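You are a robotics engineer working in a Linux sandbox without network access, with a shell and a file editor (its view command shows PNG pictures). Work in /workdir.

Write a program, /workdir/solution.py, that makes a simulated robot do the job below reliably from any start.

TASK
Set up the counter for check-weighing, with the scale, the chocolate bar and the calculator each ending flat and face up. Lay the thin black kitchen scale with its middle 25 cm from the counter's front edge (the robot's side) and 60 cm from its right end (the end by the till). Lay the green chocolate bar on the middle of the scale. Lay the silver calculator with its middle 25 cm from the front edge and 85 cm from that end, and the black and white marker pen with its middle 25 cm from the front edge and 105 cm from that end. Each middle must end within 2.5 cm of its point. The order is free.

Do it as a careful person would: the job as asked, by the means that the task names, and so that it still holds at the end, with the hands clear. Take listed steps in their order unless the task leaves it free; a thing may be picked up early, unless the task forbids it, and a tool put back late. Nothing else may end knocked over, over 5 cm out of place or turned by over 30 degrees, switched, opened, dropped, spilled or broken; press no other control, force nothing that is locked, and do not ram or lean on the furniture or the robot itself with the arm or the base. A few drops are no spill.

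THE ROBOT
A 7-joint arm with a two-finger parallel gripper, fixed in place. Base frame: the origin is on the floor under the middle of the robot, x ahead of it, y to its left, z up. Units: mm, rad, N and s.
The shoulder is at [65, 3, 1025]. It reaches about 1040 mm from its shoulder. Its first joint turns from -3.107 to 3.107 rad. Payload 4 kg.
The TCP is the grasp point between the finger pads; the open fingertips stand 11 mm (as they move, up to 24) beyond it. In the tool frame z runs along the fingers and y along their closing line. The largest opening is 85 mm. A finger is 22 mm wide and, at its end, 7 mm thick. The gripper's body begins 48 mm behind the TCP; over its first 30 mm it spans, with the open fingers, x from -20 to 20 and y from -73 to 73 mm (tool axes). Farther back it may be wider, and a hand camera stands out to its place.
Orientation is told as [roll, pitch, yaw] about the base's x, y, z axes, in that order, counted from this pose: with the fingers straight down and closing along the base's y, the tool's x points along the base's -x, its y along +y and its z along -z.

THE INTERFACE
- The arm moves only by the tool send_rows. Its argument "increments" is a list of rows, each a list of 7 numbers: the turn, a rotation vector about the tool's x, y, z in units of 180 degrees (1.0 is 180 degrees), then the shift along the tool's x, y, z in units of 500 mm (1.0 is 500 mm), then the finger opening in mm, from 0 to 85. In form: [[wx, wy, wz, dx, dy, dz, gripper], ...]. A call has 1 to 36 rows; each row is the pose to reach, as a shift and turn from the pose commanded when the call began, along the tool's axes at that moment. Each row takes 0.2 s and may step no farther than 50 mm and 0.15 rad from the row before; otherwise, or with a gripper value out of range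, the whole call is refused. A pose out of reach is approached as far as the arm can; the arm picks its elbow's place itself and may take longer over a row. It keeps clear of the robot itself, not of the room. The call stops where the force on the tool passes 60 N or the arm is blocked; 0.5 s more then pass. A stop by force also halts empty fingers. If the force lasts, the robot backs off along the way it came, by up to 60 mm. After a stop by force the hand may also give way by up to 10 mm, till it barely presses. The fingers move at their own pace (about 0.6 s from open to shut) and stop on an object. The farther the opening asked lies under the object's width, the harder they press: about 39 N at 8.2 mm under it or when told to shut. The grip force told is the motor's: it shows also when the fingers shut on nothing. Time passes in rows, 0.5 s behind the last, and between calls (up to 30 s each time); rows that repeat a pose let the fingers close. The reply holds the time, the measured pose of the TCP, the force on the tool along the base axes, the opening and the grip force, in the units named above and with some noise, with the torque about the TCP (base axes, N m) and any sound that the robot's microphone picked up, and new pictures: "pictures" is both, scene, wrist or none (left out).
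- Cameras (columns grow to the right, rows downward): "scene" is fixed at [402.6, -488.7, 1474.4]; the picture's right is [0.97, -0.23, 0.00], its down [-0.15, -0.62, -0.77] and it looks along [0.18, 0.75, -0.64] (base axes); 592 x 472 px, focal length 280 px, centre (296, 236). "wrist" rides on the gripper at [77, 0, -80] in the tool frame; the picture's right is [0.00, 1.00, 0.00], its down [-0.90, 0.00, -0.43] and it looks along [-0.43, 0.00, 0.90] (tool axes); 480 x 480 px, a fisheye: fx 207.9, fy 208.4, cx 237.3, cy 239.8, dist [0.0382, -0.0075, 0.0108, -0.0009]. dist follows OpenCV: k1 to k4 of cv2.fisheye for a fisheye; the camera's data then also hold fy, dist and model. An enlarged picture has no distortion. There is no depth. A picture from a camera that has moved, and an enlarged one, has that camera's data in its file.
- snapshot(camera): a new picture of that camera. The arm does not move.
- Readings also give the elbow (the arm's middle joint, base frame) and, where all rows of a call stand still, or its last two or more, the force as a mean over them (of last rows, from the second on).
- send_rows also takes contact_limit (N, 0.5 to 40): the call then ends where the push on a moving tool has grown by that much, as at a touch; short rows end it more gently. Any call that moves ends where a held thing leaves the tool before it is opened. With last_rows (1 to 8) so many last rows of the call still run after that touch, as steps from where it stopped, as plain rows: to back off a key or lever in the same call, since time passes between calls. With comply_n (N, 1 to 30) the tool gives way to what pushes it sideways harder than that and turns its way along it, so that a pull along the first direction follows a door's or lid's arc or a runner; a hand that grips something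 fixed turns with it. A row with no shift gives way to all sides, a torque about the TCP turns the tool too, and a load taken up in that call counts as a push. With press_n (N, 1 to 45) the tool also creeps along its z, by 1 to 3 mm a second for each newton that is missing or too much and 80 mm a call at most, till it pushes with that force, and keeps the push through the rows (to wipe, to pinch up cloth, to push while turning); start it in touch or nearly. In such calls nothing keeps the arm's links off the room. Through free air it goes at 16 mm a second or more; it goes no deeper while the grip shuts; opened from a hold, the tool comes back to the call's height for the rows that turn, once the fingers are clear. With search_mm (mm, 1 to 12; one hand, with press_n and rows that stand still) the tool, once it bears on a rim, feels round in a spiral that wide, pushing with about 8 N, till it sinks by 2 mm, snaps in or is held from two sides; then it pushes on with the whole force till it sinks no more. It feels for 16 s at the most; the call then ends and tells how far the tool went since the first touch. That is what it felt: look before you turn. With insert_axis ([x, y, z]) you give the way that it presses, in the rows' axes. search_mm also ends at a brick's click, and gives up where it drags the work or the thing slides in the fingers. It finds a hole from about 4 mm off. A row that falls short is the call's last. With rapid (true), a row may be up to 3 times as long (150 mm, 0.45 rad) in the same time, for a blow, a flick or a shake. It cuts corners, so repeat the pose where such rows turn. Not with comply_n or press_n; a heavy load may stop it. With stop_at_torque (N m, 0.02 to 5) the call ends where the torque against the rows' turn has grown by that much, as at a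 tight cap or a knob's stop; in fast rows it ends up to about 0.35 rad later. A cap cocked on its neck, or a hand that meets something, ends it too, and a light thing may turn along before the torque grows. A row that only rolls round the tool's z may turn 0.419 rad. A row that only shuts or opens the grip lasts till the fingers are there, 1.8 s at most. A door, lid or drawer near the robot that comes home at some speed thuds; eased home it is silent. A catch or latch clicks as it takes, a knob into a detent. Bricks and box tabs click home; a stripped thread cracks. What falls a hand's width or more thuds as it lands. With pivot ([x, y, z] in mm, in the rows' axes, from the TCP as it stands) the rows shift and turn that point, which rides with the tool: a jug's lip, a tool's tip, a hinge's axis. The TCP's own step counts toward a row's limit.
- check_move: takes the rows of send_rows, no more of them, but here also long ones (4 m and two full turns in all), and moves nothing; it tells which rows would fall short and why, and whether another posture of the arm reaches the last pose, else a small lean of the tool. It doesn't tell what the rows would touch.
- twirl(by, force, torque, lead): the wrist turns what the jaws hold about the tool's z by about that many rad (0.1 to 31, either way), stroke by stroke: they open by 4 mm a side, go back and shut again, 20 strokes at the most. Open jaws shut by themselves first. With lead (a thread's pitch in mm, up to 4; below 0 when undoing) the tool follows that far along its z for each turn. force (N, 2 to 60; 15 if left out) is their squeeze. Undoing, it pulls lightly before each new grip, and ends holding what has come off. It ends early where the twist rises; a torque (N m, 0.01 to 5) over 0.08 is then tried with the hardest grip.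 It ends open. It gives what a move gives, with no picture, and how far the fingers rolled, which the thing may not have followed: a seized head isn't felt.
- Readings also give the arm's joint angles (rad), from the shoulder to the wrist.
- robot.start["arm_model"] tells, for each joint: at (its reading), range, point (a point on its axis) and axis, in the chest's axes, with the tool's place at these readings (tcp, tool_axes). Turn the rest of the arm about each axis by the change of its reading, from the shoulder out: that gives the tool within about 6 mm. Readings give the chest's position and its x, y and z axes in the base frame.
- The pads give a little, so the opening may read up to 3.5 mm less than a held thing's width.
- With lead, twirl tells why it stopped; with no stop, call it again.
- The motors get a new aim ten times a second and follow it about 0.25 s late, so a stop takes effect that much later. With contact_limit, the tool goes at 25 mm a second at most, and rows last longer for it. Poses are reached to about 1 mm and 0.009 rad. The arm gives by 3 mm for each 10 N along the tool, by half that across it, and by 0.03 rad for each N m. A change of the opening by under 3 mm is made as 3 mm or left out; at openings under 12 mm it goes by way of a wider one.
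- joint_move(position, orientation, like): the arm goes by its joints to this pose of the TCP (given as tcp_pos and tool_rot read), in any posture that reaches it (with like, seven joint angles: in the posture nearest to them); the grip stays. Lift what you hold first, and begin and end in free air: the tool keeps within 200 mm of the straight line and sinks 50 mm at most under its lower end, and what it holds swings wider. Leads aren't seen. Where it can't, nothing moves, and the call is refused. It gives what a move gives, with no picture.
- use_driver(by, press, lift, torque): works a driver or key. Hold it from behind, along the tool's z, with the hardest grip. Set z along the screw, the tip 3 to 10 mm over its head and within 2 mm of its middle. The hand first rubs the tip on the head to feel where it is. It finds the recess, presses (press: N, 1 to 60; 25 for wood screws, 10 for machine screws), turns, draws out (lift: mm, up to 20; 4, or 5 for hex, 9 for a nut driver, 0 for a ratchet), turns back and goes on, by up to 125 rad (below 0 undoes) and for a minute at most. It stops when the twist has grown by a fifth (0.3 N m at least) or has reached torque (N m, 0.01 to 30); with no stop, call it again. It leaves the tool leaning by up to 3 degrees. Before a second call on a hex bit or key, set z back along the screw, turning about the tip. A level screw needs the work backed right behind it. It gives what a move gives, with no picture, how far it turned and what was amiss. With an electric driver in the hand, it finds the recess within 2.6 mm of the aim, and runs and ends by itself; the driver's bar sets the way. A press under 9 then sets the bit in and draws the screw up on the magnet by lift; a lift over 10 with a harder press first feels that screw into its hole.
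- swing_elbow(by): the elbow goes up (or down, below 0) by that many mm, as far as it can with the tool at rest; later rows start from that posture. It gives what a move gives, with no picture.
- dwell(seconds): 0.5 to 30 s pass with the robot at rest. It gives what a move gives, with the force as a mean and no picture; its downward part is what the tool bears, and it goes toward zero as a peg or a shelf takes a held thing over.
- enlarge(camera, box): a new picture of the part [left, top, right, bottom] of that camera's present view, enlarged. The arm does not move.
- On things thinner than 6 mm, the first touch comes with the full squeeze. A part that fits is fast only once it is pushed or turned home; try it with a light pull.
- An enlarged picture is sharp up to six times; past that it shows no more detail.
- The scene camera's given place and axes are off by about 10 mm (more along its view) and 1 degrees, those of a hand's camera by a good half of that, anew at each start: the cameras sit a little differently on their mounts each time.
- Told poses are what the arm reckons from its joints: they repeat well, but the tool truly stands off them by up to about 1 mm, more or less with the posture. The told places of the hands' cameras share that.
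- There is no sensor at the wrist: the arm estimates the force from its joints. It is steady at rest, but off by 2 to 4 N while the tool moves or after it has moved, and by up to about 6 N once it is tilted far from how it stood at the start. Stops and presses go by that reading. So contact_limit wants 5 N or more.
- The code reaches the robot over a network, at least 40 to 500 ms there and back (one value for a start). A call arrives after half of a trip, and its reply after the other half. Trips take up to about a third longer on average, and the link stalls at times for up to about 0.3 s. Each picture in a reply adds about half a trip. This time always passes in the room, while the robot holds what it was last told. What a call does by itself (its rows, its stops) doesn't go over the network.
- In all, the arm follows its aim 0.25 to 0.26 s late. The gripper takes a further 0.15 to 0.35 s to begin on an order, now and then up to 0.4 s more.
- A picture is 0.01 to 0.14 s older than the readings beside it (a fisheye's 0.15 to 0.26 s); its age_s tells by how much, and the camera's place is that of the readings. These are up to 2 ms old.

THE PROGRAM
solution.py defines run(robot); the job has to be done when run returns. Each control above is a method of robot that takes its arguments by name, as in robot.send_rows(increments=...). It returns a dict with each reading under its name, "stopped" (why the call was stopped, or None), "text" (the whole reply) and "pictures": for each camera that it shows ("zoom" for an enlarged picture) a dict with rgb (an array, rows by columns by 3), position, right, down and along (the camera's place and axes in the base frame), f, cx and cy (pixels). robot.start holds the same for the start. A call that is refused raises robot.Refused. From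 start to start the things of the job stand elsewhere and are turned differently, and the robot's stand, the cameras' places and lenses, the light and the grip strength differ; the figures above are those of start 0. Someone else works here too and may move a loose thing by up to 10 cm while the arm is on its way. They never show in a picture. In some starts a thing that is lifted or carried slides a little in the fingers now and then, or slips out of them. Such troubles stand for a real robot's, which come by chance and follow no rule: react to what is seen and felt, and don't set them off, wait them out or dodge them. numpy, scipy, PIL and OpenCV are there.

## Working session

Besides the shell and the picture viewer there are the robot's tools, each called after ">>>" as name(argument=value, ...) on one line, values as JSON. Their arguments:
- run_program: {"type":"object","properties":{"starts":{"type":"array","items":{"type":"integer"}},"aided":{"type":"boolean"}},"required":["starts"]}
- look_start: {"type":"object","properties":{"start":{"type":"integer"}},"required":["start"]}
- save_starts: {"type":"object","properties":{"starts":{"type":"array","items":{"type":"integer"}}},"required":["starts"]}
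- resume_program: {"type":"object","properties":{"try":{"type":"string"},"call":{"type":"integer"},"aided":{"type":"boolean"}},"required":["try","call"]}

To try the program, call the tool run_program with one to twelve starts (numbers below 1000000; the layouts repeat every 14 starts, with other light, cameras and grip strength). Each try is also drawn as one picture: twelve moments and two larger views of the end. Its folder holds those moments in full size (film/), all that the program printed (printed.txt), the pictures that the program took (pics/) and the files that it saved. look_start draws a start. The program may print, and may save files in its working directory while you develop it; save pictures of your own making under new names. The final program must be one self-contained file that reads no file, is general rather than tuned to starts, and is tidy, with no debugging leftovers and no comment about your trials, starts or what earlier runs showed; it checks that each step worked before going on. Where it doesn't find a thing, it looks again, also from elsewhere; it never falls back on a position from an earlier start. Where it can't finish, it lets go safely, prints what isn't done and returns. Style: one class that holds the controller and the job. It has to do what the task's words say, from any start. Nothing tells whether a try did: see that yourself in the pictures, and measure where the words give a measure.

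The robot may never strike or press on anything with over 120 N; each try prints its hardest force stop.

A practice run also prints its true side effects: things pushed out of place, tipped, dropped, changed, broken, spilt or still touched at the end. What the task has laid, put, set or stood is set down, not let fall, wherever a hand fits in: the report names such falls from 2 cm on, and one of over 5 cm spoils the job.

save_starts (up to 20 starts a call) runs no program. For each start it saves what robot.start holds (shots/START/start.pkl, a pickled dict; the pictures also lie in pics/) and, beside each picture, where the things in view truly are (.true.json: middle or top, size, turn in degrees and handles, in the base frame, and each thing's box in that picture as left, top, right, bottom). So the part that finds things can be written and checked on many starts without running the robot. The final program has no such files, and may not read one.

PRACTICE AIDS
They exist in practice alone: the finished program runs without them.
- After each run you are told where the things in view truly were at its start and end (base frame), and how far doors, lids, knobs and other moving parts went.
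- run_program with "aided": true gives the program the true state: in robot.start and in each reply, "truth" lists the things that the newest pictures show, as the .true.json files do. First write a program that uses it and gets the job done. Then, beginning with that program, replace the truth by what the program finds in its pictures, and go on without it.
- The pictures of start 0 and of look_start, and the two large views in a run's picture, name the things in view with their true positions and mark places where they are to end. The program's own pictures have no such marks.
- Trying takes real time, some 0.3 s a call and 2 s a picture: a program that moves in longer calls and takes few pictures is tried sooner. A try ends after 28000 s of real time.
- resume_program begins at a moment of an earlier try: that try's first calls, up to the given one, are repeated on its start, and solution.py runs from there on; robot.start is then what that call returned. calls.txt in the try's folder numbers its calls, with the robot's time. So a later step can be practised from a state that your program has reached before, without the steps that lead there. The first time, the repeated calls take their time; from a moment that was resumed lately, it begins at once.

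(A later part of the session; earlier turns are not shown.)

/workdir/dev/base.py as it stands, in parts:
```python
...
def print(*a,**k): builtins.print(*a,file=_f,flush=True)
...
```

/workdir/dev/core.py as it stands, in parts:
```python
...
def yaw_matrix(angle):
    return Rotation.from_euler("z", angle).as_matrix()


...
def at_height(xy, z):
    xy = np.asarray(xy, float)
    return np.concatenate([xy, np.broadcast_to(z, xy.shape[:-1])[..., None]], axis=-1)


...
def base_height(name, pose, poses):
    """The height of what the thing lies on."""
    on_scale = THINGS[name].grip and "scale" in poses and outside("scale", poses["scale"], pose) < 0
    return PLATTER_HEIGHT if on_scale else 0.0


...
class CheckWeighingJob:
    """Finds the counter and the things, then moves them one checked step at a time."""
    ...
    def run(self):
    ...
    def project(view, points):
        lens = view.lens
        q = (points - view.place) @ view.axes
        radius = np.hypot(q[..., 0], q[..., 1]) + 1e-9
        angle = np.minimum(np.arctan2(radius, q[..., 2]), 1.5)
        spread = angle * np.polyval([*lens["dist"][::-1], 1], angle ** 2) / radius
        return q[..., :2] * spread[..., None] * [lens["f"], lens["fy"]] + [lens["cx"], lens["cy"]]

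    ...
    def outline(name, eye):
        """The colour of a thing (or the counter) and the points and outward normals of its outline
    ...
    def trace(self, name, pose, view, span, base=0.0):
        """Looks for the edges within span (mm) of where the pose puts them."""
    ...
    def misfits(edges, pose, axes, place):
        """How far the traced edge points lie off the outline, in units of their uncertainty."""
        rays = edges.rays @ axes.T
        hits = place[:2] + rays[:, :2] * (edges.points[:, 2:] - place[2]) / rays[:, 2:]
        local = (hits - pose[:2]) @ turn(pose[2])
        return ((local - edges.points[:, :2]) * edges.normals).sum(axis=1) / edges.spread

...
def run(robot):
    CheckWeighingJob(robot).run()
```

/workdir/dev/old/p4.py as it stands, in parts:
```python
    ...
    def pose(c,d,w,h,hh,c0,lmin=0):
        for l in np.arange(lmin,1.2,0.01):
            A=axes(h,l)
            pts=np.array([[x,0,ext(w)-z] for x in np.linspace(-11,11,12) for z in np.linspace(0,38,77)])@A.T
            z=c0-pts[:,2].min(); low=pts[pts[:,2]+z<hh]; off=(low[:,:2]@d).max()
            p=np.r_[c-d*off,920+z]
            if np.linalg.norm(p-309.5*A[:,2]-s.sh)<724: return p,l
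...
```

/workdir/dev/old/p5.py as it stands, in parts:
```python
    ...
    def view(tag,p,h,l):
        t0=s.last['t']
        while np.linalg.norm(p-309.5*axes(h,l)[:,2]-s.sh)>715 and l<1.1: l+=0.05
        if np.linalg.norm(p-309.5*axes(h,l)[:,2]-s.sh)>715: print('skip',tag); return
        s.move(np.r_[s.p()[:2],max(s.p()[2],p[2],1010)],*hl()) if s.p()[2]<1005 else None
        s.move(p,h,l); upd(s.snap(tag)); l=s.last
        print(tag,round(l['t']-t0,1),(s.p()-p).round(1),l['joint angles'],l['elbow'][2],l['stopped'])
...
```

```bash
cd /workdir && sed -n 420,800p dev/core.py
```

```text
    def distance_left(self, name, poses):
        return np.linalg.norm(self.goal(name, poses) - poses[name][:2])

    def work_left(self, name, poses):
        """About how many steps the thing is from its goal."""
        distance = self.distance_left(name, poses)
        if distance <= TOLERANCE:
            return 0
        if THINGS[name].grip:
            return 1 + distance / 1000
        legs = (self.goal(name, poses) - poses[name][:2]) @ turn(poses[name][2])
        return (np.abs(legs) > 6).sum() + distance / 1000

    def next_plan(self):
        """The first thing out of place that can be brought to its goal, and the steps for that."""
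        poses = {name: pose for name, pose in self.poses.items() if name not in self.lost}
        for name in THINGS:
            if name in poses and self.work_left(name, poses) and (steps := self.plan(name, poses)):
                return name, steps
        return None, []

    def plan(self, name, poses):
        """A best-first search over the thing's steps and those of the things in its way."""
        queue, order, seen = [], itertools.count(), set()

        def enqueue(cost, poses, steps, untried=None):
            after = self.outcome(untried, poses) if untried else poses
            estimate = cost + (1 + untried.extra if untried else 0)
            estimate += 1.3 * sum(self.work_left(n, after) for n in after)
            heapq.heappush(queue, (estimate, next(order), cost, poses, steps, untried))

        def expand(mover, cost, poses, steps):
            key = (mover, *np.round(np.concatenate(list(poses.values())) / ([5, 5, 0.2] * len(poses))))
            if key not in seen:
                seen.add(key)
                for step in self.options(mover, poses):
                    enqueue(cost, poses, steps, step)

        enqueue(0, poses, [])
        for _ in range(800):
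            if not queue:
                break
            _, _, cost, poses, steps, untried = heapq.heappop(queue)
            if untried is None:
                if not self.work_left(name, poses):
                    return steps
                expand(name, cost, poses, steps)
                continue
            motion, blockers = self.motion(untried, poses)
            if motion:
                enqueue(cost + 1 + untried.extra + motion.cost, self.outcome(untried, poses),
                        steps + [untried])
            for blocker in blockers & poses.keys():
                expand(blocker, cost, poses, steps)
        return []

    def options(self, name, poses):
        """The steps worth trying: pushes along the thing's own axes, and carries (side None)."""
        pose, goal, steps = poses[name], self.goal(name, poses), []
        ways = SIDES @ turn(pose[2]).T
        if not THINGS[name].grip:
            steps += [(side, pose + [*(way * distance), 0], 0) for side, way in enumerate(ways)
                      for distance in ((goal - pose[:2]) @ way, 50, 100) if distance > 6]
        else:
            if name != "bar" or ("scale" in poses and not self.work_left("scale", poses)):
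                tidy = poses["scale"][2] if name == "bar" else 0
                for yaw, extra in ((tidy, 0), (pose[2], 0.3), (self.azimuth(goal), 0.6)):
                    steps.append((None, np.r_[goal, pose[2] + wrap(yaw - pose[2], np.pi)], extra))
            steps += [(None, pose + [*(way * 90), 0], 0.3) for way in ways]
            if not base_height(name, pose, poses):
                steps += [(side, pose + [*(ways[side] * distance), 0], 0.3)
                          for side in (1, 3) for distance in (50, 100)]
        return [Record(name=name, side=side, target=target, extra=extra)
                for side, target, extra in steps
                if target[1] >= min(pose[1], 70) and target[0] <= max(pose[0], -120)]

    @staticmethod
    def outcome(step, poses):
        """The poses after the step; what lies on the scale goes along with it."""
        after = {**poses, step.name: step.target}
        if step.name == "scale":
            shift = np.r_[(step.target - poses["scale"])[:2], 0]
            after.update({n: p + shift for n, p in poses.items() if base_height(n, p, poses)})
        return after

    def motion(self, step, poses):
        """The best clear way to take the step, if any, and what blocked the better ones."""
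        candidates = list((self.carries if step.side is None else self.pushes)(step, poses))
        for motion in candidates:
            motion.cost += sum(2 for spot in self.mishaps
                               if np.linalg.norm(spot - motion.path[0, :2]) < 12)
        blockers = set()
        for motion in sorted(candidates, key=lambda m: m.cost):
            blocker = next(filter(None, (self.blocker(poses, *check) for check in motion.checks())), None)
            if blocker is None:
                return motion, blockers
            blockers.add(blocker)
        return None, blockers

    def leaning_poses(self, contacts, headings, offsets, opening):
        """For each contact and each lean: the hand's pose, and whether the arm can take it."""
        headings = np.broadcast_to(headings, len(contacts))
        headings = headings + wrap(headings[0] - self.azimuth(contacts[0])) \
            - (headings[0] - self.azimuth(contacts[0]))
        poses = np.zeros((len(contacts), len(LEANS), 6))
        poses[..., :3] = contacts[:, None] + offsets @ yaw_matrix(headings).transpose(0, 2, 1)
        poses[..., 3], poses[..., 4], poses[..., 5] = headings[:, None], LEANS, opening
        possible = np.linalg.norm(self.wrist_offset(poses), axis=2) < REACH
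        return poses, possible & (np.abs(headings - self.azimuth(contacts)) < 2.3)[:, None]

    def pushes(self, step, poses):
        """Ways to push with two fingers side by side or, for a short way, with shut fingers.

        The hand leans as little as the reach allows at each point, and never toward the thing.
        """
        name, pose, thing = step.name, poses[step.name], THINGS[step.name]
        bearing = pose[2] + step.side * np.pi / 2
        way, across = turn(bearing).T
        depth, width = np.roll(thing.half, step.side)
        distance = (step.target - pose)[:2] @ way
        rim = thing.rims[step.side % 2][1] - thing.slope * depth * SIDES[step.side, 1]
        edge = pose[:2] - way * depth
        riders = [n for n, p in poses.items() if name == "scale" and base_height(n, p, poses)]
        grips = [(opening, share * opening, bearing + back,
                  (OPEN - opening) / 200 + abs(share) + back / 20)
                 for opening in (OPEN, 55, 25) for share in (0, -0.3, 0.3) for back in (0, np.pi)
                 if (abs(share) + 0.5) * opening + 14 < width - thing.corner / 2 + 4]
        if distance < 56:
            grips.append((SHUT, 0, bearing + round(wrap(self.azimuth(edge) - bearing), 1), 0.6))
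        run = np.linspace(-10, distance, max(min(int(abs(distance) / 4) + 4, 37), 4))
        for opening, offset, heading, cost in grips:
            lead = tuple(direction(bearing - heading).round(3))
            contacts = at_height(edge + across * offset + np.outer(run, way), 0)
            hands, possible = self.leaning_poses(contacts, heading, tcp_offsets(opening, rim, lead), opening)
            if lead[0] > 0.3:
                possible[:, 1:] = False
            path = hands[np.arange(len(run)), possible.argmax(axis=1)]
            if not possible.any(axis=1).all() or (path[:, 4].mean() > 0.65 and distance > 56):
                continue

            def checks(path=path):
                sweep = np.concatenate([border(name, pose + [*(way * s), 0], 1)
                                        for s in np.arange(distance, 0, -12)] + [border(name, pose, 1)])
                yield sweep, [name, *riders], border(name, pose, 1)
                yield self.swept(path[0], path[-1], *path[::4]), [name]

            yield Record(path=path, cost=cost + path[:, 4].max(), checks=checks)

    def carries(self, step, poses):
        """Ways to grip the thing across its width and carry it low, at one lean throughout."""
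        name, start, thing = step.name, poses[step.name], THINGS[step.name]
        wide, width, tight = thing.grip
        ends = [start, step.target]
        bases = [base_height(name, end, poses) for end in ends]
        routes = [(ends, 0.3)]
        if bases[1] > bases[0]:  # come in from the side, clear of the scale's button
            scale = poses["scale"]
            entry = np.clip((start - scale)[:2] @ turn(scale[2]), [-170, -35], [170, 35])
            routes.append(([start, np.r_[scale[:2] + turn(scale[2]) @ entry, step.target[2]], step.target], 0))
        for route, route_cost in routes:
            track = np.concatenate([start[None]] + [
                np.linspace(a, b, int(np.linalg.norm((b - a) * [1, 1, 150]) / 18) + 2)[1:]
                for a, b in zip(route, route[1:])])
            borders = np.array([border(name, pose, 0) for pose in track])
            floor = np.zeros(len(track))
            for other in poses.keys() - {name}:
                top = base_height(other, poses[other], poses) + THINGS[other].height
                floor = np.maximum(floor, top * (outside(other, poses[other], borders).min(axis=1) < 30))
            track = np.concatenate([track[:1], track[:1], track, track[-1:]])
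            heights = np.r_[bases[0], bases[0] + 5, floor + 12, bases[1]]
            for offset, back in itertools.product((0, -18, 18), (0, np.pi)):
                contacts = at_height(track[:, :2] + offset * direction(track[:, 2]), heights)
                hands, possible = self.leaning_poses(
                    contacts, track[:, 2] + back, tcp_offsets(width, thing.height, (0, 0)), tight)
                leans = np.flatnonzero(possible.all(axis=0) & (LEANS < 0.8))
                if not len(leans):
                    continue
                path = hands[:, leans[0]].copy()
                path[0, 5] = wide

                def checks(path=path, borders=borders):
                    for hand, base in zip(path[[0, -1]], bases):
                        yield self.swept(np.r_[hand[:5], wide]), [name, "scale"] if base else [name]
                    yield border(name, step.target, bases[1] + 1), [name, "scale"] if bases[1] else [name]
                    yield (borders + [0, 0, 12]).reshape(-1, 3), poses, border(name, start, 12)
                    yield self.swept(*path[2:-1:3], ends=0), poses

                sideways = np.abs(path[:, 3] - self.azimuth(path)).max()
                yield Record(path=path, checks=checks,
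                             cost=route_cost + abs(offset) / 40 + path[0, 4] + sideways / 10)

    def swept(self, *hands, ends=2):
        """Points on the hand at the poses, and on its way up from the first few of them."""
        above = [self.within_reach(raised(hand, height)) for hand in hands[:ends]
                 for height in (HOVER / 2, HOVER, max(TRAVEL_HEIGHT - hand[2], 0))]
        return np.concatenate([hand_points(hand[5]) @ attitude(*hand[3:5]).T + hand[:3]
                               for hand in [*hands, *above]])

    def gaps(self, poses, points, ignored=()):
        """How near the points come to the clutter and to each thing."""
        cells = ((points - [*WORK_AREA[0], 0]) / VOXEL)[:, [1, 0, 2]]
        gaps = {"clutter": ndimage.map_coordinates(self.clutter, cells.T, order=1, mode="nearest").min()}
        for name in poses.keys() - set(ignored):
            top = base_height(name, poses[name], poses) + THINGS[name].height
            gaps[name] = np.maximum(outside(name, poses[name], points), points[:, 2] - top).min()
        return gaps

    def blocker(self, poses, points, ignored, before=None):
        """What the points come too near; what was that near before may stay so."""
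        earlier = {} if before is None else self.gaps(poses, before, ignored)
        for name, gap in sorted(self.gaps(poses, points, ignored).items()):
            if gap < min(MARGIN, earlier.get(name, np.inf) - 2):
                return name
        return None

    # ---------------------------------------------------------------- looking around

    def snapshot(self):
        return self.add_view(self.robot.snapshot(camera="wrist")["pictures"]["wrist"])

    def look(self):
        view = self.snapshot()
        self.sort_colours(view)
        if self.occupied is not None:
            self.carve([view])
        return view

    def look_along_edge(self, places):
        """Takes a picture from high up at each place (along and from the front edge)."""
        views = []
        for along, depth in places:
            place = np.array([self.shoulder()[0] + along, depth])
            self.travel(self.within_reach(np.array([*place, SURVEY_HEIGHT, self.azimuth(place), 0.4, OPEN])))
            views.append(self.snapshot())
        return views

    def look_at(self, point, swing=0.0):
        """Takes a picture from above the point; swing turns the hand from facing outward."""
        heading = self.azimuth(point) + swing
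        for lean in np.arange(0.15, 0.65, 0.05):
            pose = np.array([*(point[:2] - direction(heading) * (55 - 90 * (lean - 0.15))),
                             LOOK_HEIGHT, heading, lean, OPEN])
            if np.linalg.norm(self.wrist_offset(pose)) < REACH:
                break
        pose = self.within_reach(pose)
        for _ in range(10):
            if self.gaps({}, self.swept(pose, ends=0))["clutter"] > 3 * MARGIN:
                break
            pose[:3] += at_height(-20 * direction(self.azimuth(pose)), 10)
        self.travel(pose)
        return self.look()

    def find_counter(self):
        """Finds the top's front edge, its height and its right end."""
        for swing in (0, 1.2, -1.2):
            if swing:
                here = self.hand()
                self.glide(np.array([*here[:2], SURVEY_HEIGHT, self.azimuth(here) + swing, 0.3, OPEN]))
            view = self.snapshot()
            self.views.clear()
            if self.find_front_edge([view], view.place[:2] + grid((-400, -400), (400, 400), 8)) > 0.5:
                break
        for places in ([(400, 80), (-330, 80)], [(520, 120), (-150, 120)]):
            self.recentre()
            self.snapshot()
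            self.look_along_edge(places)
            self.find_level()
            strip = grid((-550, -150), (550, 200), 8) + [self.shoulder()[0], 0]
            if self.find_front_edge(self.views, strip) > 0.45 and self.find_right_end() > 0.5:
                self.refresh_views()
                for span in (40, 12):
                    self.adjust(span, level=self.frame[2])
                return True
        print("The counter's edges weren't found.")
        return False

    def find_things(self):
        """Searches the pictures so far for the things that aren't known yet."""
        self.refresh_views()
        for name in THINGS:
            if name not in self.poses:
                score, pose = self.search(name, self.views)
                if score > 0.4:
                    self.poses[name] = pose
        for span in (14, 6):
            self.adjust(span)
        self.map_clutter()

    def calibrate(self):
        """Fixes the camera's mount and the counter's frame by two side views and a touch."""
        for swing in (1.4, -1.4):
            self.look_at(np.array([self.shoulder()[0] - 40 * swing, 150]), swing)
        self.find_things()
        level = self.touch_counter()
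        for span in (10, 6, 4):
            self.adjust(span, level)
        self.hand_margin = 7
        self.refresh_views()
        self.map_clutter()

    def touch_counter(self):
        """The top's height in the base frame, felt with the fingertips at a bare spot."""
        spots = grid((-240, 70), (250, 230), 40).reshape(-1, 2) + [self.shoulder()[0], 0]
        hands = [np.array([*spot, fingertip(OPEN), self.azimuth(spot), 0, OPEN]) for spot in spots]
        hands.sort(key=lambda h: abs(np.linalg.norm(self.wrist_offset(h)[:2]) - 500) / 10
                   - min(*self.gaps(self.poses, self.swept(h, ends=0)).values(), 70))
        for hand in hands[:12:2]:
            if self.travel(raised(hand, 50)) and self.landing_is_bare(self.look(), hand):
                self.follow(polyline([self.hand(), raised(hand, -30)], 2.3), contact_limit=6)
                touched, height = self.reading["stopped"], self.hand()[2] - fingertip(OPEN)
                self.follow(polyline([self.hand(), raised(hand, 50)], 25))
                if touched and abs(height) < 25:
                    return self.frame[2] + height
        return None

    def locate(self, name):
        """Measures the thing from close by; where it isn't, searches again from other places."""
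        self.lost.discard(name)
        for swing in (0, 0, 1.0, None, 0, None, -1.0):
            if swing is None:
                views = self.look_along_edge([(0, 60), (380, 110), (-380, 110)])
                for view in views:
                    self.sort_colours(view)
            elif name in self.poses:
                views = [self.look_at(self.poses[name], swing)]
                if self.refine(name, self.poses[name], views[0]):
                    return
            else:
                continue
            score, pose = self.search(name, views)
            if score > 0.4:
                self.poses[name] = pose
        self.lost.add(name)

    def refine(self, name, pose, view):
        """Takes over the pose that fits the picture, if one near the given pose does."""
        pose, support = self.fit(name, pose, view, base_height(name, pose, self.poses))
        if support < 0.6 or self.bare_share(name, pose, view) > 0.1:
            return False
        self.poses[name] = pose
        return True

    def bare_share(self, name, pose, view):
        """How much bare counter the picture shows where the thing's top should be."""
        half = np.maximum(THINGS[name].half - 7, 2)
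        points = grid(-half, half + 1, 4) @ turn(pose[2]).T + pose[:2]
        points = at_height(points, base_height(name, pose, self.poses) + THINGS[name].rims[1][1])
        bare = self.sample(view, view.colours["counter"], points)
        bare = bare[np.isfinite(bare) & (np.linalg.norm(points - view.place, axis=2) < 1.6 * view.place[2])]
        return bare.mean() if len(bare) > 0.15 * points[..., 0].size else 0.0

    def displaced(self, view):
        return {name for name, pose in self.poses.items()
                if name not in self.lost and self.bare_share(name, pose, view) > 0.12}

    def landing_is_bare(self, view, hand):
        """Whether the picture shows bare counter where each finger is to come down."""
        for side in (-1, 1):
            spot = grid((-9, 2), (10, 12), 3) + [0, hand[5] / 2]
            points = at_height(spot * [1, side], fingertip(hand[5])) @ attitude(*hand[3:5]).T + hand[:3]
            if "scale" in self.poses and outside("scale", self.poses["scale"], points).min() < 0:
                continue
            bare = self.sample(view, view.colours["counter"], at_height(points[..., :2], 0))
            bare = bare[np.isfinite(bare) & (points[..., 1] > 8)]
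            if len(bare) > 8 and bare.mean() < 0.2:
                return False
        return True

    def map_clutter(self):
        self.occupied = np.ones((*grid(*WORK_AREA, VOXEL).shape[:2], 36), bool)
        self.occupied[:int(-WORK_AREA[0, 1] / VOXEL) + 3] = False
        self.carve(self.views)

    def carve(self, views):
        """Empties the voxels through which the views show the counter or a known thing."""
        for view in views:
            empty = (view.colours["counter"] > 0.5).astype(np.uint8)
            for name, pose in self.poses.items():
                top = base_height(name, pose, self.poses) + THINGS[name].height
                spread = np.concatenate([border(name, pose + [*(side * 7), 0], z)
```

```bash
cd /workdir && sed -n 800,1200p dev/core.py; cat dev/debug.py; cat dev/mk.sh
```

```text
                spread = np.concatenate([border(name, pose + [*(side * 7), 0], z)
                                         for side in SIDES for z in (0, top)])
                cv2.fillConvexPoly(empty, cv2.convexHull(self.project(view, spread).astype(np.int32)), 1)
            empty = cv2.erode(empty, np.ones((3, 3), np.uint8)).astype(bool) & view.valid
            cells = np.argwhere(self.occupied)
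            pixels = self.project(view, cells[:, [1, 0, 2]] * VOXEL + [*WORK_AREA[0], 0])
            columns, rows = np.clip(pixels.round().astype(int), 0, np.array(empty.shape[::-1]) - 1).T
            self.occupied[tuple(cells[empty[rows, columns]].T)] = False
        bridged = ndimage.maximum_filter1d(self.occupied, 3, axis=2, origin=1)
        standing = np.logical_and.accumulate(bridged & self.occupied[..., :1], axis=2)
        standing = ndimage.binary_opening(standing, np.ones((2, 2, 1)))
        self.clutter = VOXEL * (ndimage.distance_transform_edt(~standing)
                                - ndimage.distance_transform_edt(standing) + standing - 0.5)

    # ---------------------------------------------------------------- pictures

    def add_view(self, picture):
        """Keeps a picture of the hand camera together with the hand's state."""
        rgb = cv2.GaussianBlur(picture["rgb"].astype(np.float32), (0, 0), 0.8)
        red, green, blue = np.log(rgb + 4).transpose(2, 0, 1)
        view = Record(
            lens=picture, rgb=rgb, opening=self.reading["grip_width"], hand=self.hand_in_base(),
            tones=np.dstack([(red + green + blue) / 3, blue - red, green - (red + blue) / 2]),
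            told_axes=np.column_stack([picture[k] for k in ("right", "down", "along")]))
        self.place_camera(view)
        self.views.append(view)
        return view

    @staticmethod
    def camera_pose(view, mount, frame):
        to_counter = yaw_matrix(-frame[3])
        axes = view.told_axes @ Rotation.from_rotvec(mount[3:]).as_matrix()
        place = view.lens["position"] + view.told_axes @ mount[:3]
        return to_counter @ axes, to_counter @ (place - frame[:3])

    def place_camera(self, view):
        """Works out where the picture was taken from and which of its pixels show the room."""
        view.axes, view.place = self.camera_pose(view, self.mount, self.frame)
        axes, tcp = self.to_counter(*view.hand)
        hidden = np.zeros(view.rgb.shape[:2], np.uint8)
        for solid in hand_solids(view.opening, 5)[:6]:
            outline = self.project(view, solid @ axes.T + tcp)
            cv2.fillConvexPoly(hidden, cv2.convexHull(outline.round().astype(np.int32)), 1)
        pixels = grid((0, 0), hidden.shape[::-1], 1)
        radius = np.hypot(*(pixels - [view.lens["cx"], view.lens["cy"]]).transpose(2, 0, 1))
        clear = cv2.distanceTransform(1 - hidden, cv2.DIST_L2, 3) > self.hand_margin
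        view.valid = clear & (radius < min(hidden.shape) / 2 - 10)

    @staticmethod
    def project(view, points):
        lens = view.lens
        q = (points - view.place) @ view.axes
        radius = np.hypot(q[..., 0], q[..., 1]) + 1e-9
        angle = np.minimum(np.arctan2(radius, q[..., 2]), 1.5)
        spread = angle * np.polyval([*lens["dist"][::-1], 1], angle ** 2) / radius
        return q[..., :2] * spread[..., None] * [lens["f"], lens["fy"]] + [lens["cx"], lens["cy"]]

    @staticmethod
    def rays(view, pixels):
        """The pixels' directions in the camera's axes."""
        lens = view.lens
        xy = (pixels - [lens["cx"], lens["cy"]]) / [lens["f"], lens["fy"]]
        spread = np.linalg.norm(xy, axis=-1) + 1e-9
        table = np.linspace(0, 1.5, 400)
        angle = np.interp(spread, table * np.polyval([*lens["dist"][::-1], 1], table ** 2), table)
        return at_height(xy * (np.sin(angle) / spread)[..., None], np.cos(angle))

    @staticmethod
    def read(view, image, pixels):
        """The image's values at a table of pixels; NaN where the room isn't seen."""
        pixels = pixels.astype(np.float32)
        values = cv2.remap(image.astype(np.float32), pixels, None, cv2.INTER_LINEAR)
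        values[cv2.remap(view.valid.astype(np.uint8), pixels, None, cv2.INTER_NEAREST) == 0] = np.nan
        return values

    def sample(self, view, image, points):
        return self.read(view, image, self.project(view, points))

    def sort_colours(self, view):
        """Rates each pixel's colour against the bare counter's, which is fitted as a smooth field."""
        rays = self.rays(view, grid((0, 0), view.valid.shape[::-1], 1))
        down = rays @ view.axes.T
        hit = view.place[:2] + down[..., :2] * view.place[2] / np.maximum(-down[..., 2:], 1e-3)
        on_top = (hit[..., 0] < -10) & (hit[..., 0] > WORK_AREA[0, 0]) & (hit[..., 1] > 10)
        on_top &= hit[..., 1] < WORK_AREA[1, 1] + 80
        terms = np.dstack([rays[..., 0] ** i * rays[..., 1] ** j
                           for i in range(3) for j in range(3 - i)])
        chosen = on_top & view.valid
        if chosen.sum() < 2000:
            chosen = view.valid
        a, b = terms[chosen][::17], view.tones[chosen][::17]
        if self.counter_tone is None:
            self.counter_tone = np.median(b, axis=0)
        misfit = b = b - self.counter_tone
        for _ in range(8):
            weight = 1 / (1 + ((misfit / [0.2, 0.04, 0.04]) ** 2).sum(axis=1, keepdims=True)) ** 2
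            field = np.linalg.solve((a * weight).T @ a + np.eye(6) * 0.5, (a * weight).T @ b)
            misfit = b - a @ field
        bright, blue, green = (view.tones - self.counter_tone - terms @ field).transpose(2, 0, 1)
        plain = ramp(np.abs(green), 0.25, 0.12) * ramp(blue, -0.7, -0.45)
        colours = {
            "dark": ramp(bright, -0.2, -0.6) * plain,
            "light": ramp(bright, 0.1, 0.45) * plain,
            "green": ramp(green, 0.1, 0.3),
            "red": ramp(blue, -0.5, -0.9) * ramp(green, 0.0, -0.15),
            "counter": ramp(blue, -0.13, -0.05) * ramp(np.abs(green), 0.14, 0.07)
            * ramp(bright, -0.6, -0.4),
        }
        colours["thing"] = 1 - colours["counter"]
        view.colours = {name: image.astype(np.float32) for name, image in colours.items()}

    def refresh_views(self):
        for view in self.views:
            self.place_camera(view)
            self.sort_colours(view)

    # ---------------------------------------------------------------- finding the counter

    def shift_frame(self, offset, angle=0.0):
        self.frame = np.append(self.frame[:3] + yaw_matrix(self.frame[3]) @ offset,
                               self.frame[3] + angle)
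        for view in self.views:
            self.place_camera(view)

    def blueness(self, views, points):
        """The points that the views show, and how much they look like the blue-grey top."""
        places, ratings = [], []
        for view in views:
            blue = self.sample(view, cv2.blur(view.tones[..., 1], (3, 3)), at_height(points, 0))
            seen = np.isfinite(blue)
            if seen.any():
                places.append(points[seen])
                ratings.append(ramp(blue[seen] - np.percentile(blue[seen], 85), -0.19, -0.09))
        return np.concatenate(places), np.concatenate(ratings)

    def find_front_edge(self, views, points):
        """Lays the frame's x axis on the line across the points beyond which the top begins."""
        foot = self.shoulder()[:2]
        points, blue = self.blueness(views, points)
        score, distance, angle = max((*best_split((points - foot) @ turn(a)[:, 1], blue), a)
                                     for a in np.radians(np.arange(-180, 180)))
        self.shift_frame(at_height(foot + distance * turn(angle)[:, 1], 0), angle)
        return score

    def find_level(self):
        """Shifts the frame to the height at which the views agree best."""
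        points = grid((self.shoulder()[0] - 600, 0), (self.shoulder()[0] + 600, 450), 5)
        details = [v.tones[..., 0] - cv2.GaussianBlur(v.tones[..., 0], (0, 0), 12) for v in self.views]

        def agreement(z):
            maps = [self.sample(v, d, at_height(points, z)) for v, d in zip(self.views, details)]
            pairs = np.concatenate([np.dstack(pair) for pair in itertools.combinations(maps, 2)])
            return np.corrcoef(pairs[np.isfinite(pairs).all(axis=2)].T)[0, 1]

        level = max(np.arange(-100.0, 130.0, 5.0), key=agreement)
        self.shift_frame([0, 0, level - 15])

    def find_right_end(self):
        foot = self.shoulder()[0]
        points, blue = self.blueness(self.views, grid((foot + 300, 40), (foot + 1100, 300), 6))
        score, end = best_split(-points[:, 0], blue)
        self.shift_frame([-end, 0, 0])
        return score

    # ---------------------------------------------------------------- finding the things

    def colour_map(self, colour, views, points):
        """A colour's rating at the points, mostly from the nearest view; doubtful where unseen."""
        total, weights = 0.3e-6, 1e-6
        for view in views:
            values = self.sample(view, view.colours[colour], points)
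            weight = np.isfinite(values) * (300 / np.linalg.norm(points - view.place, axis=2)) ** 6
            if colour != "green":
                weight *= points[..., 1] > 5  # the floor and the robot's stand are grey too
            total, weights = total + weight * np.nan_to_num(values), weights + weight
        return (total / weights).astype(np.float32)

    def search(self, name, views):
        """How well the thing's patches match the views at best, and at which pose."""
        thing, step = THINGS[name], 4.0
        points = at_height(grid(*WORK_AREA, step), thing.rims[1][1])
        maps = [self.colour_map(patch[0], views, points) for patch in thing.patches]
        reach = step * np.ceil(np.linalg.norm(thing.half + 14) / step)
        offsets = grid((-reach, -reach), (reach + 1, reach + 1), step)
        best = (-1.0, None)
        lopsided = any(patch[1] for patch in thing.patches)
        for yaw in np.radians(np.arange(0, 360 if lopsided else 180, 7.5)):
            score = 1
            for rating, (_, x, y, *half) in zip(maps, thing.patches):
                beyond = (np.abs(offsets @ turn(yaw) - [x, y]) - half).max(axis=2)
                inner, ring = beyond < 0, (beyond > 2) & (beyond < 14)
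                kernel = (inner / inner.sum() - ring / ring.sum()).astype(np.float32)
                score = score * cv2.filter2D(rating, -1, kernel).clip(0) ** (1 / len(maps))
            peak = np.unravel_index(score.argmax(), score.shape)
            if score[peak] > best[0]:
                best = (score[peak], np.append(points[peak][:2], yaw))
        return best

    @staticmethod
    def outline(name, eye):
        """The colour of a thing (or the counter) and the points and outward normals of its outline
        as it shows from eye, all in its own axes."""
        if name == "counter":
            front, end = np.arange(-1400.0, -10, 15), np.arange(10.0, 400, 8)
            points = np.concatenate([np.outer(front, SIDES[0]), np.outer(end, SIDES[1])])
            return name, at_height(points, 0), np.repeat(SIDES[[3, 0]], [len(front), len(end)], axis=0)
        thing, points, normals = THINGS[name], [], []
        colour, x, y, *half = thing.patches[0]
        for side, normal in enumerate(SIDES):
            middle, along = np.array([x, y]) + normal * half, SIDES[side - 1]
            tangent = (eye[:2] - middle) @ normal / eye[2]
            if colour == "dark" and tangent > 0.1:
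                continue  # from outside, a dark edge merges with its shadow
            low, high, rounding = thing.rims[side % 2]
            length = np.abs(along) @ half - thing.corner
            xy = middle + normal * rounding * (np.hypot(1, tangent) - 1)
            xy = xy + np.outer(np.linspace(-length, length, max(int(length / 3), 6)), along)
            points.append(at_height(xy, low if tangent > 0 else high + thing.slope * xy[:, 1]))
            normals.append(np.tile(normal, (len(xy), 1)))
        return colour, np.concatenate(points), np.concatenate(normals)

    def trace(self, name, pose, view, span, base=0.0):
        """Looks for the edges within span (mm) of where the pose puts them."""
        axes, origin = yaw_matrix(pose[2]), at_height(pose[:2], base)
        colour, points, normals = self.outline(name, (view.place - origin) @ axes)
        middle, ahead = [self.project(view, (points + at_height(normals, 0) * s) @ axes.T + origin)
                         for s in (0, 1)]
        zoom = np.linalg.norm(ahead - middle, axis=1) + 1e-6
        way = (ahead - middle) / zoom[:, None]
        steps = np.arange(-30, 30.1, 0.5)
        pixels = middle[:, None] + way[:, None] * steps[:, None]
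        member = self.read(view, view.colours[colour], pixels)
        drop = np.roll(member, 5, axis=1) - np.roll(member, -5, axis=1)
        change = np.gradient(self.read(view, view.rgb, pixels), axis=1)
        change = np.nan_to_num(np.linalg.norm(change, axis=2))
        allowed = np.abs(steps) <= np.clip(span * zoom, 2, 27)[:, None]
        seen = np.isfinite(np.where(allowed, drop, 0)).all(axis=1) & (zoom > 0.25)
        row = np.arange(len(points))
        index = np.where(allowed, np.nan_to_num(drop) * change, -np.inf).argmax(axis=1)
        window = index[:, None] + np.arange(-3, 4)
        weight = change[row[:, None], window] ** 4 + 1e-9
        offset = (steps[window] * weight).sum(axis=1) / weight.sum(axis=1)
        good = seen & (drop[row, index] > 0.3)
        return Record(name=name, view=view, visible=seen.sum(), found=good.sum(),
                      rays=self.rays(view, middle + way * offset[:, None])[good],
                      points=points[good] + [0, 0, base], normals=normals[good],
                      spread=0.6 + 0.5 / zoom[good])

    @staticmethod
    def misfits(edges, pose, axes, place):
        """How far the traced edge points lie off the outline, in units of their uncertainty."""
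        rays = edges.rays @ axes.T
        hits = place[:2] + rays[:, :2] * (edges.points[:, 2:] - place[2]) / rays[:, 2:]
        local = (hits - pose[:2]) @ turn(pose[2])
        return ((local - edges.points[:, :2]) * edges.normals).sum(axis=1) / edges.spread

    def fit(self, name, pose, view, base=0.0):
        """Snaps a pose to the edges; gives it with the share of the visible outline that fits."""
        start = pose
        for span in (12, 6, 4):
            edges = self.trace(name, pose, view, span, base)
            if edges.found < 8:
                return pose, 0.0
            pose = least_squares(
                lambda p: np.append(self.misfits(edges, p, view.axes, view.place),
                                    (p - start) / [20, 20, 0.3]),
                pose, loss="cauchy", x_scale=[1, 1, 0.01]).x
        fitting = np.abs(self.misfits(edges, pose, view.axes, view.place)) < 2
        return pose, fitting.sum() / max(edges.visible, 16)

    def adjust(self, span, level=None):
        """Fits the camera's mount, the counter's frame and the things to all views at once."""
        names = list(self.poses)
        poses = {"counter": np.zeros(3), **self.poses}
        traces = [self.trace(name, pose, view, span) for name, pose in poses.items()
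                  for view in self.views]
        traces = [t for t in traces if t.found > max(8, 0.5 * t.visible)]

        def residuals(x):
            mount, frame = x[:6], x[6:10]
            poses.update(zip(names, x[10:].reshape(-1, 3)))
            cameras = {id(v): self.camera_pose(v, mount, frame) for v in self.views}
            data = np.concatenate([self.misfits(t, poses[t.name], *cameras[id(t.view)])
                                   for t in traces])
            priors = [mount / np.repeat([2.0, 0.004], 3), (x - start)[6:] / scale[6:] / 100,
                      [0 if level is None else (frame[2] - level) * 10]]
            return np.concatenate([np.sign(data) * np.sqrt(np.log1p(data ** 2)), *priors])

        start = np.concatenate([self.mount, self.frame, *self.poses.values()])
        scale = np.array([1, 1, 1, 0.003, 0.003, 0.003, 1, 1, 1, 0.003] + [1, 1, 0.01] * len(names))
        x = least_squares(residuals, start, x_scale=scale, max_nfev=25, ftol=1e-4).x
        self.mount, self.frame = x[:6], x[6:10]
        self.poses = dict(zip(names, x[10:].reshape(-1, 3)))
        for view in self.views:
            self.place_camera(view)


def run(robot):
    CheckWeighingJob(robot).run()


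# ---- development wrapper
import pickle, time, traceback, builtins
np.set_printoptions(suppress=True, precision=2, linewidth=200)
NAMES={'kitchen scale':'scale','chocolate bar':'bar','marker pen':'pen','calculator':'calculator'}
class Tap:
    def __init__(s,robot,out):
        s.r=robot; s.start=robot.start; s.Refused=robot.Refused; s.log=[]; s.truth={}; s.out=out; s.job=None; s.note(robot.start)
    def note(s,r):
        for t in r.get('truth') or []:
            o=s.truth.get(t['name']); s.truth[t['name']]=t
            if o and t['name'] in NAMES and (np.linalg.norm(np.subtract(o['centre'],t['centre']))>3 or t.get('tilt')): s.out('      TRUE move',t['name'],s.job.true(NAMES[t['name']]),'z',t['centre'][2],'tilt',t.get('tilt'))
    def __getattr__(s,k):
        def f(**kw):
            try: r=getattr(s.r,k)(**kw)
            except s.Refused as e:
                s.log.append((k,kw,str(e))); s.out('      REFUSED',k,str(e)[:200]); raise
            s.log.append((k,kw,{a:b for a,b in r.items()})); s.note(r)
            if r.get('stopped'): s.out(f'      #{len(s.log)} stopped:',r['stopped'],r.get('ft_force'))
            elif 'reach' in r.get('text','') or 'short' in r.get('text',''): s.out(f'      #{len(s.log)} text:',r['text'][:200].replace('\n',' '))
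            return r
        return f
class Debug(CheckWeighingJob):
    def p(s,*a): builtins.print(*a,file=s.file,flush=True)
    def true(s,n):
        t=[t for k,t in s.robot.truth.items() if NAMES.get(k)==n]
        if t: return np.r_[s.to_counter(np.eye(3),np.array(t[0]['centre']))[1][:2],wrap(np.radians(t[0]['yaw'])-s.frame[3])]
    def err(s,n):
        t=s.true(n)
        if t is not None and n in s.poses: return np.r_[(s.poses[n]-t)[:2],np.degrees(wrap(s.poses[n][2]-t[2],np.pi))].round(1)
    def ferr(s):
        C=s.robot.truth.get('packing counter')
        if C:
            a=np.radians(C['yaw']); return np.r_[yaw_matrix(-a)@(s.frame[:3]-C['top'])-[765,-410,0],np.degrees(wrap(s.frame[3]-a))].round(1)
    def st(s): r=s.reading; return f"#{len(s.robot.log)} t={r['t']:.0f} hand={s.hand()} w={r['grip_width']} gf={r['gripper_force']} F={r['ft_force']} q={np.array(r['joint angles'])}"
    def find_counter(s): r=super().find_counter(); s.p('counter',r,s.ferr(),s.st()); return r
    def find_things(s): super().find_things(); s.p('things',s.ferr(),{n:s.err(n) for n in s.poses})
    def calibrate(s): super().calibrate(); s.p('cal',s.ferr(),s.mount*[1,1,1,1e3,1e3,1e3],{n:s.err(n) for n in s.poses}); s.p('   ',s.poses,'shoulder',s.shoulder())
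    def touch_counter(s): r=super().touch_counter(); s.p('touch',r,s.st()); return r
    def search(s,n,v): r=super().search(n,v); s.p('    search',n,round(float(r[0]),2),r[1]); return r
    def fit(s,n,p,v,b=0): r=super().fit(n,p,v,b); s.p('    fit',n,round(r[1],2),r[0],'bare',round(float(s.bare_share(n,r[0],v)),2),f'#{len(s.robot.log)}'); return r
    def locate(s,n): super().locate(n); s.p('  locate',n,s.poses.get(n),'err',s.err(n),'LOST' if n in s.lost else '')
    def displaced(s,v): r=super().displaced(v); s.p('    shares',{n:round(float(s.bare_share(n,p,v)),2) for n,p in s.poses.items()},'DOUBT' if r else '',f'#{len(s.robot.log)}'); return r
    def landing_is_bare(s,v,h):
        r=super().landing_is_bare(v,h)
        if not r: s.p('    LANDING not bare',f'#{len(s.robot.log)}')
        return r
    def plan(s,n,p):
        t=time.time(); r=super().plan(n,p); s.p('plan',n,f'{time.time()-t:.1f}s',[(x.name,x.side,x.target.round(1).tolist()) for x in r]); return r
    def recentre(s): s.p('  recentre',s.st()); super().recentre()
    def lower(s,p): r=super().lower(p); s.p('    lower',r,(s.hand()-p)[:3],s.st()); return r
    def push(s,m): s.p('  push',m.path[0],'->',m.path[-1],round(m.cost,2)); r=super().push(m); s.p('    pushed',r if r else 'FAILED'); return r
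    def carry(s,m,n): s.p('  carry',n,'err',s.err(n),m.path[0],'->',m.path[-1],round(m.cost,2)); r=super().carry(m,n); s.p('    carried',r if r else 'FAILED'); return r
    def set_fingers(s,w): super().set_fingers(w); s.p('    fingers',w,s.st())
def run(robot):
    f=open('dbg.txt','w'); tap=Tap(robot,lambda *a: builtins.print(*a,file=f,flush=True)); job=tap.job=Debug(tap); job.file=f; t=time.process_time()
    try: job.run()
    except Exception: job.p(traceback.format_exc()); print('CRASH')
    job.p('END',job.st(),f'cpu {time.process_time()-t:.0f}',{n:job.true(n) for n in THINGS})
    pickle.dump((robot.start,tap.log),open('log.pkl','wb'))
#!/bin/sh
cd /workdir
if [ "$1" = final ]; then cp dev/core.py solution.py; else cat dev/core.py dev/debug.py > solution.py; fi
python3 -c "import solution" && rm -rf __pycache__
```

```bash
cd /workdir && ls runs/010_start0 runs/010_start0/pics | head -100; head -40 runs/010_start0/dbg.txt
```

```text
runs/010_start0:
calls.txt
dbg.txt
film
film.png
log.pkl
pics
printed.txt
solution.py

runs/010_start0/pics:
000_scene.json
000_scene.png
000_wrist.json
000_wrist.png
001_wrist.json
001_wrist.png
004_wrist.json
004_wrist.png
006_wrist.json
006_wrist.png
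009_wrist.json
009_wrist.png
012_wrist.json
012_wrist.png
015_wrist.json
015_wrist.png
017_wrist.json
017_wrist.png
022_wrist.json
022_wrist.png
025_wrist.json
025_wrist.png
032_wrist.json
032_wrist.png
035_wrist.json
035_wrist.png
043_wrist.json
043_wrist.png
045_wrist.json
045_wrist.png
048_wrist.json
048_wrist.png
050_wrist.json
050_wrist.png
053_wrist.json
053_wrist.png
055_wrist.json
055_wrist.png
064_wrist.json
064_wrist.png
066_wrist.json
066_wrist.png
074_wrist.json
074_wrist.png
076_wrist.json
076_wrist.png
079_wrist.json
079_wrist.png
090_wrist.json
090_wrist.png
092_wrist.json
092_wrist.png
095_wrist.json
095_wrist.png
105_wrist.json
105_wrist.png
108_wrist.json
108_wrist.png
110_wrist.json
110_wrist.png
112_wrist.json
112_wrist.png
114_wrist.json
114_wrist.png
117_wrist.json
117_wrist.png
119_wrist.json
119_wrist.png
122_wrist.json
122_wrist.png
124_wrist.json
124_wrist.png
126_wrist.json
126_wrist.png
129_wrist.json
129_wrist.png
131_wrist.json
131_wrist.png
133_wrist.json
133_wrist.png
136_wrist.json
136_wrist.png
139_wrist.json
139_wrist.png
  recentre #1 t=0 hand=[153.23 -46.1  313.3    3.93  -0.    85.  ] w=85.1 gf=0.1 F=[0.0, 0.0, 0.0] q=[ 2.13 -0.33  1.35  1.32  0.34  1.88  2.45]
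counter True [-7.5  1.3  5.   0.4] #7 t=17 hand=[-1070.67    72.01   241.7      2.25     0.4     85.  ] w=85.1 gf=0.0 F=[0.6, -0.1, 1.4] q=[ 1.12  0.24 -0.48  1.3   0.16  1.23 -0.12]
    search scale 0.69 [-572.  344.    0.]
    search calculator 0.63 [-864.  136.    0.]
    search pen 0.81 [-1100.   156.     0.]
    search bar 0.81 [-372.   80.    0.]
things [-1.6  1.   1.1  0.1] {'scale': array([-2.1,  0.3,  0.1]), 'calculator': array([-0.8, -1.5,  0.3]), 'pen': array([-1.1, -0.1,  0.1]), 'bar': array([-0.6,  0.8, -0.4])}
things [0.1 0.4 0.7 0.1] {'scale': array([-0.4, -0.2, -0.2]), 'calculator': array([-0.4, -1.3,  0.3]), 'pen': array([-0.8,  0.2,  0.2]), 'bar': array([-0.1,  0.5, -0.4])}
      #14 stopped: stopped in row 25: the force on the tool changed by as much as was asked; the commanded pose now lies on the row's line, as far along as the tool got [0.2, -0.7, 2.9]
touch 919.6 #15 t=40 hand=[-668.09  150.28   61.19    1.41    0.     85.  ] w=85.1 gf=0.0 F=[0.6, -1.1, -0.7] q=[ 0.58  0.49 -0.08  1.42  0.04  1.23 -0.03]
cal [ 0.3  0.9 -0.4  0.1] [ 0.22 -5.31  3.41  6.48  2.3   6.47] {'scale': array([-0.4,  1.1,  0.1]), 'calculator': array([-0.8, -1.2,  0.3]), 'pen': array([-1.3,  0.8,  0.1]), 'bar': array([ 0.5,  1. , -0.5])}
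    {'scale': array([-574.15,  346.09,    0.  ]), 'calculator': array([-869.75,  135.64,    0.  ]), 'pen': array([-1111.36,   157.06,     0.  ]), 'bar': array([-371.44,   82.6 ,   -0.01])} shoulder [-748.11 -337.13  105.18]
plan scale 0.1s [('scale', 3, [-574.1, 246.1, 0.0]), ('scale', 2, [-600.0, 246.1, 0.0])]
    fit scale 0.76 [-573.54  346.25    0.  ] bare 0.0 #17
  locate scale [-573.54  346.25    0.  ] err [0.3 1.3 0.1] 
plan scale 0.0s [('scale', 3, [-573.5, 246.2, 0.0]), ('scale', 2, [-600.0, 246.2, 0.0])]
    shares {'scale': 0.09, 'calculator': 0.0, 'pen': 0.0, 'bar': 0.0}  #19
  push [-573.65  477.56   18.17    1.57    0.49   85.  ] -> [-573.55  367.06   15.82    1.57    0.15   85.  ] 0.65
    lower True [ 0.28 -0.31 -0.39] #21 t=50 hand=[-573.37  477.25   17.78    1.58    0.5    85.  ] w=85.1 gf=0.1 F=[0.3, 1.3, 2.8] q=[ 0.5   1.11 -0.12  0.48 -0.02  1.08  0.27]
      TRUE move kitchen scale [-575.36  248.79   -0.  ] z 929.0 tilt 0
    pushed True
    fit scale 0.75 [-575.27  247.25   -0.  ] bare 0.0 #25
  locate scale [-575.27  247.25   -0.  ] err [ 0.1 -0.1 -0.1] 
    shares {'scale': 0.0, 'calculator': 0.0, 'pen': 0.0, 'bar': 0.0}  #27
  push [-469.35  246.87   14.3     3.14    0.     85.  ] -> [-504.07  246.99   14.3     3.14    0.     85.  ] 0.0
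    lower True [ 0.33  0.05 -1.12] #29 t=68 hand=[-469.01  246.92   13.18    3.13    0.01   85.  ] w=85.1 gf=0.1 F=[1.8, 0.3, 1.0] q=[ 0.23  0.95 -0.35  0.75  0.28  1.48  1.89]
      TRUE move kitchen scale [-598.69  248.12   -0.  ] z 929.0 tilt 0
    pushed True
    fit scale 0.75 [-598.1   248.2    -0.01] bare 0.0 #33
  locate scale [-598.1   248.2    -0.01] err [ 0.6  0.1 -0.5] 
plan calculator 0.1s [('calculator', 0, [-849.7, 135.7, 0.0]), ('calculator', 1, [-850.0, 250.0, 0.0])]
    fit calculator 1.0 [-868.69  136.36   -0.  ] bare 0.03 #35
  locate calculator [-868.69  136.36   -0.  ] err [ 0.3 -0.5  0. ] 
plan calculator 0.0s [('calculator', 0, [-850.1, 136.3, -0.0]), ('calculator', 1, [-850.0, 250.0, -0.0])]
      TRUE move calculator [-914.3    98.71    0.02] z 930.0 tilt 0
    shares {'scale': 0.0, 'calculator': 0.43, 'pen': 0.0, 'bar': 0.0} DOUBT #37
    LANDING not bare #37
      TRUE move calculator [-929.17   85.3     0.02] z 930.0 tilt 0
    fit calculator 0.0 [-868.69  136.36   -0.  ] bare 0.72 #39
    search calculator 0.68 [-928.   84.    0.]
```

```bash
cd /workdir && cat > dev/replay.py <<'EOF'
import sys,pickle,importlib.util,numpy as np,cv2
np.set_printoptions(suppress=True,precision=2,linewidth=200)
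class Done(Exception): pass
class Fake:
    class Refused(Exception): pass
    def __init__(s,start,log,upto): s.start=start; s.log=log; s.i=0; s.upto=upto
    def __getattr__(s,k):
        def f(**kw):
            if s.i>=min(len(s.log),s.upto): raise Done('end')
            m,a,r=s.log[s.i]
            if m!=k: raise Done(f'diverged at {s.i}: {m} vs {k}')
            s.i+=1
            if isinstance(r,str): raise s.Refused(r)
            return r
        return f
def load(path):
    spec=importlib.util.spec_from_file_location('m',path); m=importlib.util.module_from_spec(spec); spec.loader.exec_module(m); return m
def replay(run,upto=10**9,path=None):
    """Replays with the run's own solution; gives the job at that call (poses, frame, views)."""
    m=load(path or f'/workdir/runs/{run}/solution.py')
    start,log=pickle.load(open(f'/workdir/runs/{run}/log.pkl','rb'))
    fake=Fake(start,log,upto); job=m.CheckWeighingJob(fake)
    add=job.add_view
    def add_view(p):
        v=add(p); v.call=fake.i; return v
    job.add_view=add_view
    try: job.run()
    except Done as e: print('replay:',e)
    return m,job,log
def adopt(job,path='/workdir/dev/core.py'):
    m=load(path); j=m.CheckWeighingJob.__new__(m.CheckWeighingJob); j.__dict__.update({k:v for k,v in job.__dict__.items() if k!='add_view'}); return m,j
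def overlay(m,job,view,name,pose,span=4,Z=2):
    img=cv2.resize(view.lens['rgb'][...,::-1].copy(),None,fx=Z,fy=Z,interpolation=cv2.INTER_CUBIC)
    base=m.base_height(name,pose,job.poses)
    axes,origin=m.yaw_matrix(pose[2]),m.at_height(pose[:2],base)
    c,pts,nr=job.outline(name,(view.place-origin)@axes)
    for p in job.project(view,pts@axes.T+origin): cv2.circle(img,tuple(((p+.5)*Z-.5).round().astype(int)),1,(0,255,255),-1)
    e=job.trace(name,pose,view,span,base)
    mis=job.misfits(e,pose,view.axes,view.place)
    for r,k in zip(e.rays,mis):
        p=job.project(view,view.place+view.axes@r*100)
        cv2.circle(img,tuple(((p+.5)*Z-.5).round().astype(int)),2,(0,255,0) if abs(k)<2 else (0,0,255),-1)
    return img
EOF
cat > /tmp/t.py <<'EOF'
import sys; sys.path.insert(0,'/workdir/dev')
from replay import *
m,job,log=replay('010_start0')
V={v.call:v for v in job.views}
print(sorted(V))
ims=[overlay(m,job,V[c],'scale',np.array([-598.2,248.2,0])) for c in (33,85)]
cv2.imwrite('/tmp/o.png',np.hstack(ims))
EOF
python3 /tmp/t.py
```

```text
Not done: the scale wasn't found.
[3, 5, 7, 9, 11, 13, 17, 19, 25, 27, 33, 35, 37, 39, 41, 43, 49, 51, 57, 59, 61, 70, 72, 74, 83, 85, 87, 89, 91, 93, 95, 97, 99, 101, 103, 105, 107, 109, 112]
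```

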